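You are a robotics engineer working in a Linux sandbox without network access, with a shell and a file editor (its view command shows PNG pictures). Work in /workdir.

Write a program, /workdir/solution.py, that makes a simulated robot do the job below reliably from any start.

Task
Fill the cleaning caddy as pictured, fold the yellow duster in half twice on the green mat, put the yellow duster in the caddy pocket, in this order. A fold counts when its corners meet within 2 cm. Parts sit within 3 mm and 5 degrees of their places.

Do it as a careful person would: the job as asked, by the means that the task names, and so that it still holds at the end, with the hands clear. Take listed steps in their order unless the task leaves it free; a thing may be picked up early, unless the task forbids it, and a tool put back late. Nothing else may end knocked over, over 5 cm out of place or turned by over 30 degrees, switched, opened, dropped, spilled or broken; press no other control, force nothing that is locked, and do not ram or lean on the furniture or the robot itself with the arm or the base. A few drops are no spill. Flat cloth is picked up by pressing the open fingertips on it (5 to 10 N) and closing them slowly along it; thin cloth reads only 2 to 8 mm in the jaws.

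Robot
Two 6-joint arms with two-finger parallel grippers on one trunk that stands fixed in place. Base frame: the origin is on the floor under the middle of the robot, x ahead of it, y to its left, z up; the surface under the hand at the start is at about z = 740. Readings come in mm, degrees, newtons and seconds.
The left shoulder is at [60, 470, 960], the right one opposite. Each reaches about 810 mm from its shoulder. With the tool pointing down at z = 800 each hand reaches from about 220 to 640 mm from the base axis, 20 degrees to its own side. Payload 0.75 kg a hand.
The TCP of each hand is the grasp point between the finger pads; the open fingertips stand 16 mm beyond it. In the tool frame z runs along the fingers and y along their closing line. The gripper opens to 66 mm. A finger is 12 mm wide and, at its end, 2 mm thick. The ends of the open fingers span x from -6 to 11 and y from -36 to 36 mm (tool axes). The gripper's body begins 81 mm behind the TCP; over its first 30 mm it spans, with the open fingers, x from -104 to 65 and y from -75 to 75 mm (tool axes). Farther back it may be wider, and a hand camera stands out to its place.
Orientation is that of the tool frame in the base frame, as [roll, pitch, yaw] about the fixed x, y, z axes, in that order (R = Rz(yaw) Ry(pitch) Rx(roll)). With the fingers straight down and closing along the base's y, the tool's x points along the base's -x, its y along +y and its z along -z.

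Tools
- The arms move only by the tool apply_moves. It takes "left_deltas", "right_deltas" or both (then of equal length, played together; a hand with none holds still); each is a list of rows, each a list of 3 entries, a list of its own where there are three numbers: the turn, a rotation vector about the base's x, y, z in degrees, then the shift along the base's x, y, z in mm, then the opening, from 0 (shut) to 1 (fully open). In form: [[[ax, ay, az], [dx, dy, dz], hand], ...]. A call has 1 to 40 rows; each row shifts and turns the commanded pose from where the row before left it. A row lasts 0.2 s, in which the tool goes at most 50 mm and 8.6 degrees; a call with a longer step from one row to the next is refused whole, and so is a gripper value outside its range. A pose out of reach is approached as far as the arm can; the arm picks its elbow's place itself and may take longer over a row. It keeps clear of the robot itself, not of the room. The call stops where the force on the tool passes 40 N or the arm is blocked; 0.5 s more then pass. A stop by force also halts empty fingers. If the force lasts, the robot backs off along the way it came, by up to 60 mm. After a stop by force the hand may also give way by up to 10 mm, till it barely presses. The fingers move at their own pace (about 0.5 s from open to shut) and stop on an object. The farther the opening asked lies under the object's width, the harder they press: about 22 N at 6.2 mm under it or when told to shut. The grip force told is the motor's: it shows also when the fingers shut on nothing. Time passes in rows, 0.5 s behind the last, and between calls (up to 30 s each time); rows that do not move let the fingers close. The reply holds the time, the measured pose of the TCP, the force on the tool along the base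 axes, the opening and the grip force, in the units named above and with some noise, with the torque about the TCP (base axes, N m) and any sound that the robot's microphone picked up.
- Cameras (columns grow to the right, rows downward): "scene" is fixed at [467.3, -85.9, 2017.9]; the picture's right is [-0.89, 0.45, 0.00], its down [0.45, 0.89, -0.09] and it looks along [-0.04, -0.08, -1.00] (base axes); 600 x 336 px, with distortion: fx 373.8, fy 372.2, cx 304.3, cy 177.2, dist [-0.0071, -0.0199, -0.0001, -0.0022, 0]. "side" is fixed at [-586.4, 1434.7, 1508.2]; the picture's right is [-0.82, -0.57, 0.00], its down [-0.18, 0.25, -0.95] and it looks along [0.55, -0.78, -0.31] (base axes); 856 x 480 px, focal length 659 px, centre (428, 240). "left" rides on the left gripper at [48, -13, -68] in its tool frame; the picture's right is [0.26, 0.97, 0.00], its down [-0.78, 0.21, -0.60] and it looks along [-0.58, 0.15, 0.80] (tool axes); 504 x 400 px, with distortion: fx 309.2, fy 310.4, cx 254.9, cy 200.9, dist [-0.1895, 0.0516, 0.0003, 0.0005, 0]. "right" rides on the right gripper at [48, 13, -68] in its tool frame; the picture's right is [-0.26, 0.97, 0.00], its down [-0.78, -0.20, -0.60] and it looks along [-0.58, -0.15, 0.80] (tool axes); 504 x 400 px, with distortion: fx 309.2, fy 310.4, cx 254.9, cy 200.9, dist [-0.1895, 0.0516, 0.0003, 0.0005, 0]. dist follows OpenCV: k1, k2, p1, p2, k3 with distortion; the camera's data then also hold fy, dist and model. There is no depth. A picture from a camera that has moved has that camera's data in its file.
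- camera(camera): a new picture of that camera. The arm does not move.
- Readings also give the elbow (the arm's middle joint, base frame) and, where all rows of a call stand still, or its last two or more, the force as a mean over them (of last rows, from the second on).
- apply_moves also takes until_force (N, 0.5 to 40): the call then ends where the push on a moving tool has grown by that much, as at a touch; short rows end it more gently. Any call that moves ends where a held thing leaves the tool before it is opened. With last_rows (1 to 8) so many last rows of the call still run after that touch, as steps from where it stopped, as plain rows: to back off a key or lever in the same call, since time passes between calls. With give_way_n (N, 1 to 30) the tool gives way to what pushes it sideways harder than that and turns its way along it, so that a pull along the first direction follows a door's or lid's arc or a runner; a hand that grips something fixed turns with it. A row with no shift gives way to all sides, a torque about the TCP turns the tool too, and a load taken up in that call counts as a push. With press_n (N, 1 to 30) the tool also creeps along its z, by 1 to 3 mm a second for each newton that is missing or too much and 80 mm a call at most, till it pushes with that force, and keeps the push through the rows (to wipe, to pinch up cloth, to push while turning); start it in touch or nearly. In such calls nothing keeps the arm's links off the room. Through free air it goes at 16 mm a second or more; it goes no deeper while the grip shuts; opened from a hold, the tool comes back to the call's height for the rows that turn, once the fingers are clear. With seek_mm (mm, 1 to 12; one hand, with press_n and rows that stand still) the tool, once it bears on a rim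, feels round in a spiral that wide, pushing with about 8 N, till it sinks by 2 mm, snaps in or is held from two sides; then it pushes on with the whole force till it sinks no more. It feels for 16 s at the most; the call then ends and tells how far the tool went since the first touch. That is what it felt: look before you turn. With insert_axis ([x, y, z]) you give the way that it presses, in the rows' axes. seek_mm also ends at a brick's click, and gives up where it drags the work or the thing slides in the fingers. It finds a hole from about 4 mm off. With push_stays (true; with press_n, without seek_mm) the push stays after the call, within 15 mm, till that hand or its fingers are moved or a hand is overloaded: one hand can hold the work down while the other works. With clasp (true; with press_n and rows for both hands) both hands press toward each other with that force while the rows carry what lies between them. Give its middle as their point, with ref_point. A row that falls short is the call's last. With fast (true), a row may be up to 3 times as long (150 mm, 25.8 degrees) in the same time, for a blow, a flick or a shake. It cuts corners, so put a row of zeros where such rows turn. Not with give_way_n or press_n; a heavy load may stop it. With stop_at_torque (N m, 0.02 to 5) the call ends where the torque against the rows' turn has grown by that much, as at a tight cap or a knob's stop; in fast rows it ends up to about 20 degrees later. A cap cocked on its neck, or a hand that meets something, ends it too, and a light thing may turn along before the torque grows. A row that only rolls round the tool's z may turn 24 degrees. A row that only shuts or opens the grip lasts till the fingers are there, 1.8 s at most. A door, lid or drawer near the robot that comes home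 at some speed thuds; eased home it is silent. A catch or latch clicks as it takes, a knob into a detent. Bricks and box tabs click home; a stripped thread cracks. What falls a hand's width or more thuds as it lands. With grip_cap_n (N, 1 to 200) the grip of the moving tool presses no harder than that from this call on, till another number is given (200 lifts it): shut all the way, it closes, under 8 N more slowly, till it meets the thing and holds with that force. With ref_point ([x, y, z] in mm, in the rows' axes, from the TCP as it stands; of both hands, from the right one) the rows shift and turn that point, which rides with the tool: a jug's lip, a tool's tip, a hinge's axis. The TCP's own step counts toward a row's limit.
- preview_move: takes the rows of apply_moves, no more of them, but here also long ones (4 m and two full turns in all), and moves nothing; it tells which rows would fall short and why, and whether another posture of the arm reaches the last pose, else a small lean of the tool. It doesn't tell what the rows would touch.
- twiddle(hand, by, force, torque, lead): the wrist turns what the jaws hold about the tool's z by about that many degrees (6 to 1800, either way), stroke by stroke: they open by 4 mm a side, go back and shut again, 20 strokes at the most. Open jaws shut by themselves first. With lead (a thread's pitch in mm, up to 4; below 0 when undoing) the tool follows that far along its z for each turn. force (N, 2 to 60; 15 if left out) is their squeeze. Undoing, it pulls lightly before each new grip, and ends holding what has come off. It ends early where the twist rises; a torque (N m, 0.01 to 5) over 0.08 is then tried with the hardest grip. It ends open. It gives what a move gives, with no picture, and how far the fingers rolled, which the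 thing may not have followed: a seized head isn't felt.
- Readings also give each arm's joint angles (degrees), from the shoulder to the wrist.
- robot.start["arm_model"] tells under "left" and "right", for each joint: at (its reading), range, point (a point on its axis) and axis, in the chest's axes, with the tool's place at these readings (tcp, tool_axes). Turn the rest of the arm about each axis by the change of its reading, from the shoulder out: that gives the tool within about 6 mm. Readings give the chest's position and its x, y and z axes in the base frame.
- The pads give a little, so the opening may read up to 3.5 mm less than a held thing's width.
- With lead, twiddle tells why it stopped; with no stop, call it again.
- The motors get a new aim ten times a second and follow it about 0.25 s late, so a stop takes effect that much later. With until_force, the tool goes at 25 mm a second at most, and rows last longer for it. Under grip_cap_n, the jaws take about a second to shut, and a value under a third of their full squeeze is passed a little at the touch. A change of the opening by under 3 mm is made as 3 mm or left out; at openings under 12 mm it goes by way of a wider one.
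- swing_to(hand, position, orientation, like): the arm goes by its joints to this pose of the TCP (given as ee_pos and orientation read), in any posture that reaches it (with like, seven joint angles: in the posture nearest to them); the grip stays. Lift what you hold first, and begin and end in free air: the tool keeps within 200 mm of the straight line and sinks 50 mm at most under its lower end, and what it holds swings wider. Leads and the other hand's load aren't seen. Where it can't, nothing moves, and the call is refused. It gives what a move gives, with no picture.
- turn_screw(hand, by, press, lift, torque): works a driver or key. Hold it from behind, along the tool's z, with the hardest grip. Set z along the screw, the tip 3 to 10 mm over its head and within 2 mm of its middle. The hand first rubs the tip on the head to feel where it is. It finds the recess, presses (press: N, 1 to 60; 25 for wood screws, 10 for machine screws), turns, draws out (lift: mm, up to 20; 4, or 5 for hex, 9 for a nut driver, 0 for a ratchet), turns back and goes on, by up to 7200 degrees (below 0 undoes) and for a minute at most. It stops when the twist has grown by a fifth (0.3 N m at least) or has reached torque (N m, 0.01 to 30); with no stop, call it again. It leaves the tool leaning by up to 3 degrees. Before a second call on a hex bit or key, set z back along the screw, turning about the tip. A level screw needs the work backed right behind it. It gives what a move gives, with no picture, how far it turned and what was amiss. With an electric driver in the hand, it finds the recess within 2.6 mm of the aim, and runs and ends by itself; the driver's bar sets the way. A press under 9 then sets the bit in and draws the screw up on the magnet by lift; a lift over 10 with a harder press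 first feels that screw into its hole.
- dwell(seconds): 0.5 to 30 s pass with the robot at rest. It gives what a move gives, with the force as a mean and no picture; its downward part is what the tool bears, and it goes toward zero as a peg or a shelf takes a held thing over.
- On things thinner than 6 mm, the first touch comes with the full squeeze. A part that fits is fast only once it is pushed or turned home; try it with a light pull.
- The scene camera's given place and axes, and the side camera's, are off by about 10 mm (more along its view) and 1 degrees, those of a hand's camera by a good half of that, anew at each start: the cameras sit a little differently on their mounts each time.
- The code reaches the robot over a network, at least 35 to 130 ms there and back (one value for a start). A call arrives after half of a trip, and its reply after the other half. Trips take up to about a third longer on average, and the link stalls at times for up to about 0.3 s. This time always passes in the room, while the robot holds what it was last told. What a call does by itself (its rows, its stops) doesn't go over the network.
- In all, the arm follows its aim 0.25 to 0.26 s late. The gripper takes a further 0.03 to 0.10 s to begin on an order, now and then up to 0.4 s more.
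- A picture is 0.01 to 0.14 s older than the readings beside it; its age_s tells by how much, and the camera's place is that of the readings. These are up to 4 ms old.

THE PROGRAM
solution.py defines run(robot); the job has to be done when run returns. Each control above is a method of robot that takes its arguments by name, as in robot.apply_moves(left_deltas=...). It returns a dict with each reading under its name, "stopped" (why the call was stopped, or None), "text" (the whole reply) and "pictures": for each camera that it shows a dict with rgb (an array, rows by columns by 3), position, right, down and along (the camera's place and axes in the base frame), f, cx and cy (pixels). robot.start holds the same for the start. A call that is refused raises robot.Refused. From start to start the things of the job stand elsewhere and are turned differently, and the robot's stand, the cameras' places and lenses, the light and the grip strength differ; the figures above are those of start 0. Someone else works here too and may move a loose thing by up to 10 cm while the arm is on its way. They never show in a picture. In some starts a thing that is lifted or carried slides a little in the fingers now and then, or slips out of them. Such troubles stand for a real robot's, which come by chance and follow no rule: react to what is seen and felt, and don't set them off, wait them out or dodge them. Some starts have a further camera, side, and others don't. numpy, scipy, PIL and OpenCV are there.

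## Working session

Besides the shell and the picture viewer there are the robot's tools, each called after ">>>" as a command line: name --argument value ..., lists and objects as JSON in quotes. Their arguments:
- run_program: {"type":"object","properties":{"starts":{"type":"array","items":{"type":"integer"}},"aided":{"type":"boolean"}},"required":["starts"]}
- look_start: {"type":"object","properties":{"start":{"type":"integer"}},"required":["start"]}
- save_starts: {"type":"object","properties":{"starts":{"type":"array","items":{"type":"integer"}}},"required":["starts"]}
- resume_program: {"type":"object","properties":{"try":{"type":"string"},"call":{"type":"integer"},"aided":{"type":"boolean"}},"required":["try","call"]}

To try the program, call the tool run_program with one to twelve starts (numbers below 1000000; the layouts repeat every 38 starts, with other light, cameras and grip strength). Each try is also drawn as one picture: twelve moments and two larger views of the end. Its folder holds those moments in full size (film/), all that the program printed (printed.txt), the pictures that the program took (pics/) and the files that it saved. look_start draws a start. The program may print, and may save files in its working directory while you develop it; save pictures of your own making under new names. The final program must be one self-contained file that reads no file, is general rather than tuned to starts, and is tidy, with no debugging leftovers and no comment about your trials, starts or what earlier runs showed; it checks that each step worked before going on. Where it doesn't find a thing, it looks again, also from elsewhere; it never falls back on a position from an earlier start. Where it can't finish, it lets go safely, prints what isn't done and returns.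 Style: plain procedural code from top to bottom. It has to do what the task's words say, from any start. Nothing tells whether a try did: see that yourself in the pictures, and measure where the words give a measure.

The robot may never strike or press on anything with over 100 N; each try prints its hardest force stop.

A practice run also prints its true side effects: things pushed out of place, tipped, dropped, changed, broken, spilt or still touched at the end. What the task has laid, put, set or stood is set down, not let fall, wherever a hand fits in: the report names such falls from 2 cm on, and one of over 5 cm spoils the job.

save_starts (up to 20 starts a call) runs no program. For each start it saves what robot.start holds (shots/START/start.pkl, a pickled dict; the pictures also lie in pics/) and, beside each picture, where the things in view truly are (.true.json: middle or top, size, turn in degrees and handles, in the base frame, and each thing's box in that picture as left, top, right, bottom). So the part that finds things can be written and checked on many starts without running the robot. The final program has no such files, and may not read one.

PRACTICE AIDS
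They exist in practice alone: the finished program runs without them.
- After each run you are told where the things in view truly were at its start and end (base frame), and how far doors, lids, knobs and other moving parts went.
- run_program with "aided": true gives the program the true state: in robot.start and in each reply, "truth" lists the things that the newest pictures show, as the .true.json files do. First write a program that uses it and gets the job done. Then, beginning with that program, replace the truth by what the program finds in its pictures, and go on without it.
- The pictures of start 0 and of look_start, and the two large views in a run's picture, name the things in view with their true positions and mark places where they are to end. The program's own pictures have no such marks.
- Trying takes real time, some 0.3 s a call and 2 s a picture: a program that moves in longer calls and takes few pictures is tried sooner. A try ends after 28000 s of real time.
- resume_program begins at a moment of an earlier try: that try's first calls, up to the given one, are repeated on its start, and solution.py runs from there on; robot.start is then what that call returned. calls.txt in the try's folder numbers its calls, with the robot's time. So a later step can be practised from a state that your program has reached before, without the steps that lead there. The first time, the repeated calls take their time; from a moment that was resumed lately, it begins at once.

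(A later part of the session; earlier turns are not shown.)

View /tmp/v.png

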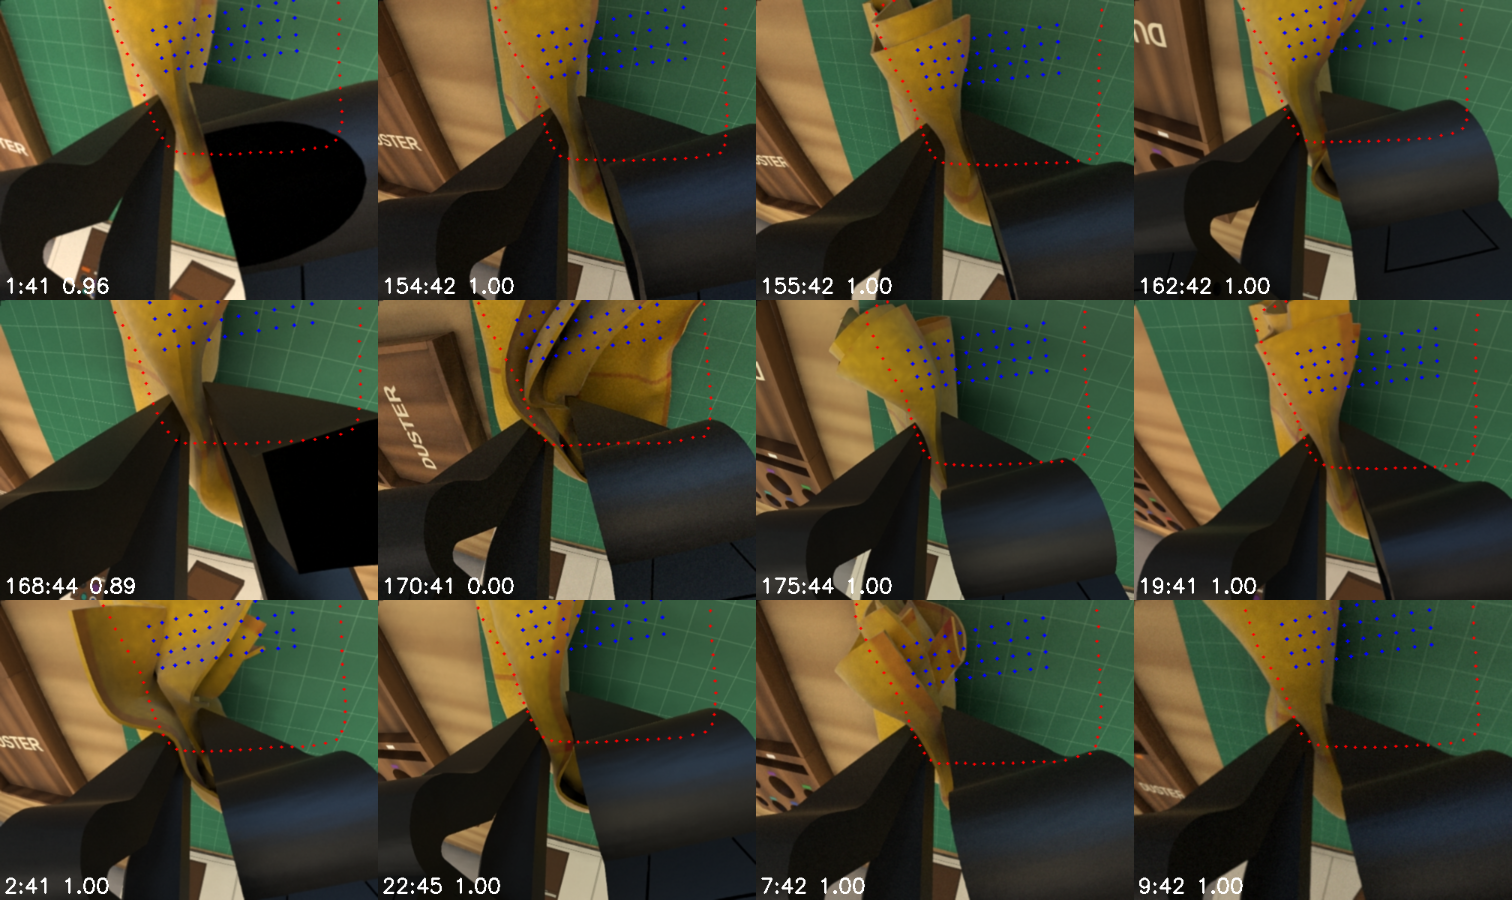

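```bash
cd /workdir; ls; cat build.sh; wc -l src/*; cat src/p9_cloth.py
```

```text
__pycache__
an2.py
b1.py
b2.py
b3.py
b4.py
build.sh
cad.py
cadgeo.pkl
dev.py
e0.py
e1.py
e10.py
e11.py
e12.py
e13.py
e14.py
e15.py
e16.py
e17.py
e18.py
e19.py
e2.py
e20.py
e21.py
e22.py
e23.py
e24.py
e25.py
e26.py
e3.py
e30.py
e31.py
e32.py
e33.py
e34.py
e35.py
e36.py
e37.py
e38.py
e39.py
e4.py
e40.py
e41.py
e42.py
e43.py
e44.py
e5.py
e6.py
e7.py
e8.py
e9.py
ed.py
errfit.py
head.py
kin.py
mkhold.py
mont.py
pics
plot.py
poses0.pkl
poses41.pkl
poses49.pkl
poses66.pkl
poses97.pkl
runs
sheet.py
shots
solution.py
src
src_bak_ctx10
src_bak_ctx11
src_bak_ctx12
src_bak_ctx13
src_bak_ctx6
src_bak_ctx7
src_bak_ctx8
src_bak_ctx9
start0
t1.py
t_31.py
t_all.py
t_ap.py
t_b.py
t_bias.py
t_bl.py
t_bx.py
t_c.py
t_c2.py
t_cad.py
t_cad2.py
t_cal.py
t_cal2.py
t_ck.py
t_cl.py
t_col.py
t_col2.py
t_ctl.py
t_d.py
t_dr.py
t_drift.py
t_dry.py
t_ds.py
t_e.py
t_el.py
t_ev.py
t_f.py
t_f2.py
t_far.py
t_fe.py
t_fs.py
t_g.py
t_hand.py
t_hold.py
t_hv.py
t_in.py
t_j.py
t_k.py
t_k.sh
t_l.sh
t_lead.py
t_leaf.py
t_lift.py
t_lift2.py
t_lip.py
t_ls.py
t_m.py
t_m.sh
t_model.py
t_mv.py
t_new.py
t_off.py
t_p3.py
t_part.py
t_pk.py
t_pl2.py
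t_pl3.py
t_pl4.py
t_plan.py
t_prof.py
t_prof2.py
t_prof3.py
t_q.py
t_r.py
t_r1s.py
t_r2.py
t_r2s.py
t_r3.py
t_r3s.py
t_reach.py
t_rl.py
t_room.py
t_s.py
t_sd.py
t_set.py
t_sp.py
t_tip.py
t_top.py
t_tr.py
t_two.py
t_two2.py
t_u.py
t_u2.py
t_v.py
t_v2.py
t_v3.py
t_v4.py
t_v5.py
t_v6.py
t_v7.py
t_x.py
t_y.py
t_z.py
v
vis.py
x_cloth.py
#!/bin/bash
# build.sh eN.py : experiment build;  build.sh : final build
cd /workdir
if [ -n "$1" ]; then cat src/p*.py src/x_log.py "$@" > solution.py; else cat src/p*.py | grep -v '# DEV$' > solution.py; fi
python3 -m py_compile solution.py && wc -l solution.py
   351 src/old_p7.txt
   374 src/p1_base.py
   131 src/p2_calib.py
   138 src/p3_room.py
   269 src/p4_parts.py
    81 src/p5_caddy.py
   124 src/p6_plan.py
   212 src/p7_find.py
   374 src/p8_handle.py
   372 src/p9_cloth.py
   158 src/x_log.py
  2584 total


# ---------------------------------------------------------------- handling the duster

JOINT_GIVE = np.array([.45, .28, .2, .2, .1, .2])  # degrees for each N m
DUSTER_HALF = 141.
CFG = {'left': 0, 'lat': 0, 'check': 1}  # DEV
# For folding: the opening and the force (N) with which the fingertips come down on the duster.
PINCH_GAP, PINCH_PRESS = 41., 6.5
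# For carrying: the same, how far in from its edge the folded duster is held, and how far it then hangs down.
EDGE_GAP, EDGE_PRESS, BITE, HANGING = 60., 5., 52., 102.


def cloth_in_view(bot):
    """A level grid of points over the table, and at which of them the scene camera sees the duster's yellow."""
    grid, view = ground((150, -750), (900, 400), 1., MAT_TOP + 3), look(bot, 'scene')
    rgb = sample(view['rgb'], project(view, grid))
    red, blue = ratios(rgb)
    yellow = (red > .97) & (blue < .47) & (rgb[..., 0] > 60)
    yellow &= rgb[..., 0] - rgb[..., 2] > .42 * np.percentile(np.r_[rgb[yellow, 0], 0], 70)
    mask = cv2.morphologyEx(np.uint8(yellow), cv2.MORPH_OPEN, np.ones((3, 3)))
    return grid, cv2.morphologyEx(mask, cv2.MORPH_CLOSE, np.ones((15, 15)))


def corners_of(outline):
    """The near left, near right, far right and far left corners of an outline."""
    angle = wrap(cv2.minAreaRect(np.float32(outline[:, :2]))[2], 90)
    reaches = [outline @ rot_z(angle + diagonal)[:, 0] for diagonal in (135, 225, 315, 45)]
    return np.array([outline[reach > reach.max() - 1.5].mean(0) for reach in reaches])


def see_duster(bot):
    """Note the duster's outline, corners and size, and the directions away from the robot and to the left along its edges."""
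    park(bot, HANDS, obstacles(bot))
    grid, mask = cloth_in_view(bot)
    contour = max(cv2.findContours(mask, cv2.RETR_EXTERNAL, cv2.CHAIN_APPROX_NONE)[0], key=cv2.contourArea, default=[])
    if len(contour) < 200:
        raise Trouble('the duster cannot be found')
    outline = grid[contour[:, 0, 1], contour[:, 0, 0]]
    corners = corners_of(outline)
    left = unit(corners[0] - corners[1] + corners[3] - corners[2])
    bot['duster'] = {'mask': mask, 'outline': outline, 'corners': corners, 'left': left, 'away': np.cross(left, UP),
                     'sides': norm(corners - np.roll(corners, 1, 0)), 'area': cv2.contourArea(contour)}
    say('seen', bot['duster']['sides'].round().astype(int), '%.3f' % (bot['duster']['area'] / 282 ** 2))  # DEV
    return bot['duster']


def fingertip(R):
    """The middle between the fingertips' lowest points, in the tool frame."""
    return np.multiply.outer(2.5 + 6 * np.clip(-4 * R[..., 2, 0], -1, 1), [1, 0, 0]) + [0, 0, 16]


def pose_at(station):
    """The tool's pose at a station: the fingertips' point, the heading along which they close, the lean that way, tilt and roll."""
    towards, lean, tilt, roll = station.T[3:]
    R = rot_z(towards) @ rot_y(lean) @ tool_frame(-90, tilt, roll)
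    return station[..., :3] - np.einsum('...ij,...j', R, fingertip(R)), R


def courses(hand, ways, upright):
    """Costs and stations, cheapest first, of taking a hand through these (point, heading, lean, leeway).

    Each course has one roll and one tilt; so many first stations stay upright."""
    holds = np.array([(tilt, roll) for roll in (0, 180) for tilt in range(-54, 55, 3)])
    total, stations, rolls = np.abs(holds[:, 0]) / 10 + upright * holds[:, 1] / 180, [], []
    for k, (point, towards, lean, leeway) in enumerate(ways):
        changes = np.arange(-leeway, leeway + 1, 5)
        options = np.array([[(*point, towards, lean + change, tilt * (k >= upright), roll) for change in changes]
                            for tilt, roll in holds])
        q = inverse(hand, *pose_at(options.reshape(-1, 7))).reshape(len(holds), -1, 6)
        room = np.minimum(q - JOINT_LOW, JOINT_HIGH - q).min(-1)
        costs = np.abs(changes) / 15 + 20 / np.maximum(room, 1) + (q[..., 5] / 120) ** 2 + (q[..., 3] / 70) ** 2
        costs[room < 3] = np.inf
        best = np.arange(len(holds)), costs.argmin(1)
        total += costs[best] / len(ways)
        stations.append(options[best])
        rolls.append(q[best][:, 5])
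    total[np.abs(np.diff(rolls, axis=0)).max(0) > 150] = np.inf
    return [(total[i], np.array(stations)[:, i]) for i in np.argsort(total) if total[i] < np.inf]


def room_between(left, right):
    """How far apart the two hands stay at their stations."""
    left, right = ([p + np.concatenate([finger_points(40), BODY[hand]]) @ R.T for p, R in zip(*pose_at(stations))]
                   for hand, stations in zip(HANDS, (left, right)))
    return min(cKDTree(a).query(b)[0].min() for a, b in zip(left, right))


def plan_stations(bot, ways, gap, upright=0):
    """The cost of taking one or both hands along their ways, clear of things and of each other, and the stations for it."""
    solids, options = obstacles(bot), {hand: courses(hand, ways[hand], upright) for hand in ways}

    @cache
    def tightness(hand, i):
        poses = enumerate(zip(*pose_at(options[hand][i][1])))
        free = min(clearance(hand, p + 12 * UP, R, 15 if k else gap, solids) for k, (p, R) in poses)
        return 10 / free if free > 3 else np.inf

    best = (np.inf, None)
    for choice in sorted(product(*(range(len(found)) for found in options.values())),
                         key=lambda choice: sum(options[hand][i][0] for hand, i in zip(ways, choice))):
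        total = sum(options[hand][i][0] for hand, i in zip(ways, choice))
        if total >= best[0]:
            break
        plan = {hand: options[hand][i][1] for hand, i in zip(ways, choice)}
        total += sum(tightness(hand, i) for hand, i in zip(ways, choice))
        if len(plan) == 2 and total < best[0]:
            room = room_between(plan['left'], plan['right'])
            total += max(0, 60 - room) / 15 if room > 25 else np.inf
        if total < best[0]:
            best = (total, plan)
    return best


def lead(bot, plan, part=slice(None), pace=8.):
    """Lead one or both hands, in step, along a rounded line through a part of their stations; after a stop, go on once."""
    stations = np.stack([plan[hand][part] for hand in plan], 1)
    for _ in range(3):
        cuts = np.stack([.75 * stations[:-1] + .25 * stations[1:], .25 * stations[:-1] + .75 * stations[1:]], 1)
        stations = np.concatenate([stations[:1], *cuts, stations[-1:]])
    lengths = np.r_[0, np.cumsum(norm(np.diff(stations[..., :4], axis=0)).max(1))]
    along = np.r_[steps(int(lengths[-1] / pace) + 1), 1, 1] * lengths[-1]
    paths = {hand: inverse(hand, *pose_at(np.array([np.interp(along, lengths, column) for column in stations[:, i].T]).T))
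             for i, hand in enumerate(plan)}
    try:
        follow(bot, paths)
    except Trouble as trouble:
        say('lead stopped', trouble)  # DEV
        if min(bot[hand]['gap'] for hand in plan) < 1:
            raise
        reached = np.argmin(sum(norm(paths[hand] - joints(bot, hand)) for hand in plan))
        follow(bot, {hand: paths[hand][reached:] for hand in plan})


def pressing_aim(bot, hand, p, R, force):
    """The command with which a hand at this pose bears straight down with a force."""
    q = reading_for(hand, p, R, bot[hand]['errors'])
    heights = [compose(forward(hand, q + step), (fingertip(R), R))[0][2] for step in np.vstack([np.eye(6), np.zeros(6)]) / 100]
    torques = force * np.degrees(heights[6] - np.array(heights[:6])) / 10
    leads = friction_leads(q)
    return q + np.where(np.arange(6) == 1, leads[1], leads.mean(0)) + JOINT_GIVE * torques


def poise(bot, plan, gap):
    """Bring the open fingertips just over their first stations, and check that the duster has stayed in its place."""
    tools = {hand: pose_at(plan[hand][0]) for hand in plan}
    for hand, (p, R) in tools.items():
        travel(bot, hand, raised(hand, p, R, p[2] + 40), obstacles(bot), gap=gap)
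    follow(bot, {hand: line(hand, pose(bot, hand), (p + 5 * UP, R), 8) for hand, (p, R) in tools.items()})
    stray = np.sum(cloth_in_view(bot)[1] > cv2.dilate(bot['duster']['mask'], np.ones((13, 13))))
    say('stray', stray)  # DEV
    if stray > 500:
        raise Trouble('the duster is not where it was')


def pinch(bot, plan, gap, press, drift=0):
    """Press the fingertips on the cloth at their first stations and close them by steps, while these change by a drift."""
    for hand in plan:
        p, R = pose_at(plan[hand][0])
        settle(bot, hand, p + 5 * UP, R, 1.5)
    openings = np.r_[[gap] * 5, np.linspace(gap, 14, 8), [0] * 4]
    forces = press * np.r_[0, .3, .6, [1] * (len(openings) - 5), .4, 0]
    for _ in range(4):
        aims = {hand: [pressing_aim(bot, hand, *pose_at(plan[hand][0] + drift * (1 - opening / gap)), force)
                       for opening, force in zip(openings, forces)] for hand in plan}
        try:
            play(bot, aims, {hand: openings / FULL_OPENING for hand in plan})
            break
        except Trouble as trouble:
            say('pinch stopped', trouble)  # DEV
            if 'left the tool' not in str(trouble):
                raise
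        openings = np.minimum(openings, min(bot[hand]['gap'] for hand in plan))
    say('gaps', *[bot[h]['gap'] for h in plan])  # DEV
    for hand in plan:
        plan[hand][0] += drift


def check_pinch(bot, hand, layers):
    """A pleat of each layer adds to the opening."""
    if not .2 + 1.1 * layers < bot[hand]['gap'] < 12:
        raise Trouble(f'the {hand} hand has not got hold of the duster')


def draping(end, towards, leans):
    """The ways of a hand that trails hanging cloth along a heading and lays it down, till it is over a point."""
    return [(end - rot_z(towards)[:, 0] * back + up * UP, towards, leans[0] + (leans[1] - leans[0]) * share, leeway)
            for back, up, share, leeway in ((196, 150, 0, 15), (176, 120, 0, 15), (112, 104, .2, 20),
                                            (52, 60, .8, 30), (12, 14, 1, 30), (0, 11, 1, 30))]


def release(bot, hands, away):
    follow(bot, {hand: [joints(bot, hand)] * 2 for hand in hands}, {hand: [.25, .4] for hand in hands})
    poses = {hand: pose(bot, hand) for hand in hands}
    follow(bot, {hand: line(hand, (p, R), raised(hand, p + 15 * away, R, p[2] + 70), 8) for hand, (p, R) in poses.items()})


def edge_point(outline, near, inward, inset):
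    """The point so far inside an outline, on the line through a point near its edge."""
    beside = outline[np.abs((outline - near) @ np.cross(UP, inward)) < 6]
    return near + inward * (np.min((beside - near) @ inward) + inset)


def plan_halving(bot, points, across, crease, towards, slack, leans):
    """Stations for lifting the duster at two points till it hangs doubled, and laying it down with its crease at a place."""
    middle = (points['left'] + points['right']) / 2
    reins = {hand: at_height(p - middle, 0) - slack / 2 * unit(p - middle) for hand, p in points.items()}
    lifted = middle + 145 * UP
    for shift, swing in ((0, 0), (-20, 0), (20, 15), (-20, -15)):
        laying = draping(crease + [shift, 0, 0], towards + swing, leans)
        turning = [(lifted + (laying[0][0] - lifted) * share, across + (towards + swing - across) * share, 0, 30)
                   for share in (0, .25, .5, .75)]
        ways = {hand: [(p, across, 0, 0)] + [(point + rot_z(ahead - across) @ reins[hand], ahead, *leaning)
                                             for point, ahead, *leaning in turning + laying] for hand, p in points.items()}
        cost, plan = plan_stations(bot, ways, PINCH_GAP)
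        if plan:
            say('plan %.1f room %.0f' % (cost, room_between(plan['left'], plan['right'])), *[plan[h][-1, 5:] for h in HANDS], *[plan[h][:, 4].astype(int) for h in HANDS])  # DEV
            return plan
    raise DeadEnd('the duster lies out of the reach of both hands')


def halve(bot, plan, layers):
    pinch(bot, plan, PINCH_GAP, PINCH_PRESS)
    for hand in HANDS:
        check_pinch(bot, hand, layers[hand])
    lead(bot, plan, slice(6), 9)
    lead(bot, plan, slice(5, None), 7)
    release(bot, HANDS, rot_z(plan['left'][-1, 3])[:, 0])


def fold_once(bot, duster):
    """Fold the duster so that its far half, whose edge bulges, lies underneath and shows as a lip."""
    middle, (x, y, _) = at_height(duster['corners'].mean(0), CLOTH_TOP), bot['mat']
    points = {hand: middle - SENSE[hand] * duster['left'] * (DUSTER_HALF - 9) for hand in HANDS}
    crease = np.array([max(430, x - 40), max(-106, np.clip(-80, y - 45, y + 29)), MAT_TOP])
    plan = plan_halving(bot, points, heading(duster['away']), crease, -5, 4, (45, 25))
    poise(bot, plan, PINCH_GAP)
    halve(bot, plan, {'left': 1, 'right': 1})
    say('R1', fold_report(bot))  # DEV


def fold_again(bot, duster):
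    """Fold the doubled duster: one hand pinches both layers at the lip, the other one the top layer near the crease."""
    away, (x, y, _) = duster['away'], bot['mat']
    lip = at_height(edge_point(duster['outline'], duster['corners'][:2].mean(0), away, 12), MAT_TOP + 2)
    points = {'left': lip, 'right': at_height(edge_point(duster['outline'], lip, -away, 30), MAT_TOP + 4)}
    crease = np.array([max(410, x - 25), np.clip(-100, y - 65, y + 110), MAT_TOP])
    plan = plan_halving(bot, points, heading(duster['left']), crease, 20, 0, (50, 25))
    poise(bot, plan, PINCH_GAP)
    # The top layer's edge shows as a dark line; the fingertips have to come down just short of it.
    view, strip = look(bot, 'left'), ground((-6, -12), (11, 13), .5, 0)
    green = sample(view['rgb'][..., 1], project(view, lip + strip @ rot_z(heading(away)).T))
    short = strip[green.mean(1).argmin(), 0, 0] - 3
    say('edge', short)  # DEV
    plan['left'][:, :3] -= short * rot_z(plan['left'][:, 3])[..., 1]
    halve(bot, plan, {'left': 2, 'right': 1})


def over_parts(bot, point):
    """A point, raised till the folded duster that hangs from it is clear of the parts."""
    tops = [p + R[:, 2] * height_of(PARTS[name]) for name, (p, R) in bot['parts'].items()]
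    return at_height(point, max([point[2]] + [top[2] + HANGING + 25 - norm((top - point)[:2]) for top in tops]))


def plan_pocketing(bot, held, outward):
    """Stations for pinching the folded duster's open edge, carrying it hanging and laying it along a side of the pocket."""
    pocket, across, best = bot['caddy'][0] + bot['caddy'][1] @ POCKET, heading(outward), (np.inf, None)
    lifted = held - outward * 60 + (HANGING + 35) * UP
    # With the first lean the inner finger rests on the duster, and the outer one on the mat beside it.
    lifting = [(held + outward * EDGE_GAP / 2, across, 4.2, 0), (held - outward * 25 + 70 * UP, across, 15, 0),
               (lifted, across, 0, 30)]
    for askew in (0, -8, 8):
        for quarter in (0, 90, 180, 270):
            swing = wrap(heading(bot['caddy'][1][:, 0]) + quarter + askew - across)
            laying = [(pocket + rot_z(swing) @ outward * ahead + up * UP, across + swing, lean, 35) for ahead, up, lean in
                      ((-73, 162, 0), (-73, 120, 0), (-66, 88, 10), (-34, 78, 15), (4, 45, 20), (12, 37, 25), (22, 30, 25))]
            carrying = [(over_parts(bot, lifted + (laying[0][0] - lifted) * share), across + swing * share, 0, 35)
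                        for share in (.2, .4, .6, .8)]
            cost, plan = plan_stations(bot, {'right': lifting + carrying + laying}, EDGE_GAP, 2)
            best = min(best, (cost + abs(swing) / 90, plan), key=lambda option: option[0])
        if best[1]:
            say('plan3 %.1f' % best[0], best[1]['right'][-1, 3:].round())  # DEV
            return best[1]
    raise DeadEnd('the pocket is out of reach')


def drop_edge(bot, outward):
    """Open the right hand so that its outer finger leaves the duster's edge room to sink down."""
    p, R = pose(bot, 'right')
    follow(bot, {'right': [inverse('right', p + outward * aside, R) for aside in (8, 12, 12)]}, {'right': [.9]})
    move(bot, 'right', *raised('right', p + outward * 12, R, p[2] + 70), 8)


def put_in_pocket(bot, duster):
    """Carry the folded duster by all four layers at the middle of its near edge, so that they stay together."""
    outward, middle = -duster['away'], duster['corners'][:2].mean(0)
    if CFG['left']:  # DEV
        outward, middle = duster['left'], duster['corners'][[0, 3]].mean(0) - CFG['lat'] * duster['away']  # DEV
    held = at_height(edge_point(duster['outline'], middle, -outward, BITE), MAT_TOP + 3)
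    plan = plan_pocketing(bot, held, outward)
    poise(bot, plan, EDGE_GAP)
    pinch(bot, plan, EDGE_GAP, EDGE_PRESS, np.r_[-outward * EDGE_GAP / 2, 0, 7, 0, 0])
    check_pinch(bot, 'right', 2)
    lead(bot, plan, slice(2))
    view, beneath = look(bot, 'right'), ground((4, -40), (25, -17), 2., 0) @ rot_z(heading(outward)).T
    if plan['right'][0, 6]:
        beneath = 42 * outward - beneath
    bare = is_mat(sample(view['rgb'], project(view, at_height(held, MAT_TOP) + beneath))).mean()
    say('under %.2f' % bare, (true_corners(bot)[:, 2] - 742).round() if TRUTH else '', bot['right']['gap'])  # DEV
    if bare < .15 and CFG['check']:
        lead(bot, {'right': plan['right'][1::-1] + np.r_[6 * UP - 10 * outward, 0, 0, 0, 0]})
        drop_edge(bot, outward)
        raise Trouble("the duster's lowest layer was not caught")
    lead(bot, plan, slice(1, 8), 10)
    look(bot, 'right')  # DEV
    say('hang', (true_corners(bot)[:, 2] - tip_of(bot, 'right')[2]).round() if TRUTH else '', bot['right']['gap'])  # DEV
    lead(bot, plan, slice(7, None), 7)
    drop_edge(bot, rot_z(plan['right'][-1, 3])[:, 0])
    say('R3', corner_report(bot))  # DEV


def overhang(bot, points):
    """How far the outermost of these points lies beyond the pocket's walls; below 0 if all are inside."""
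    p, R = bot['caddy']
    return np.abs((points - p) @ R - POCKET)[..., :2].max() - POCKET_HALF


def free_hands(bot):
    """After a mishap: let go of the duster, and lift the hands."""
    low = [hand for hand in HANDS if norm(pose(bot, hand)[0] - parking_pose(hand)[0]) > 50]
    if low:
        release(bot, low, np.zeros(3))


def advance_duster(bot):
    """Fold the duster or put it away, going by how large it looks; tells if it lies folded in the pocket."""
    duster = see_duster(bot)
    layers = 4 * DUSTER_HALF ** 2 / duster['area']
    say('R', corner_report(bot), 'overhang %.0f' % overhang(bot, duster['outline']))  # DEV
    if overhang(bot, duster['outline'].mean(0)) < 0:
        if layers < 2.7 or overhang(bot, duster['outline']) > 10:
            raise DeadEnd('the duster does not lie neatly in the pocket')
        return True
    TAG[0] = 'yellow duster %d' % (1 if layers < 1.4 else 2 if layers < 2.7 else 3)  # DEV
    (fold_once if layers < 1.4 else fold_again if layers < 2.7 else put_in_pocket)(bot, duster)
    return False


# ---------------------------------------------------------------- the job

def rest(bot):
    """Leave both hands empty and parked."""
    empty_hands(bot)
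    park(bot, HANDS, obstacles(bot) + unexplored(bot))
    return True


def run(robot):
    bot = wake(robot)
    BOT.append(bot)  # DEV
    if not persist(lambda: get_bearings(bot), lambda: None, 3):
        print('Not done: the caddy is not filled, and the duster is neither folded nor put away.')
        return
    fill_caddy(bot)
    missing = [name for name in PARTS if name not in bot['filled']]
    if missing:
        print(f'Not done: the caddy lacks the {", the ".join(missing)}; the duster is neither folded nor put away.')
    elif persist(lambda: advance_duster(bot), lambda: free_hands(bot), 10):
        print('Done: the caddy is filled, and the duster lies folded in its pocket.')
    else:
        print('Not done: the duster does not lie folded in the pocket.')
    persist(lambda: rest(bot), lambda: None, 3)
```

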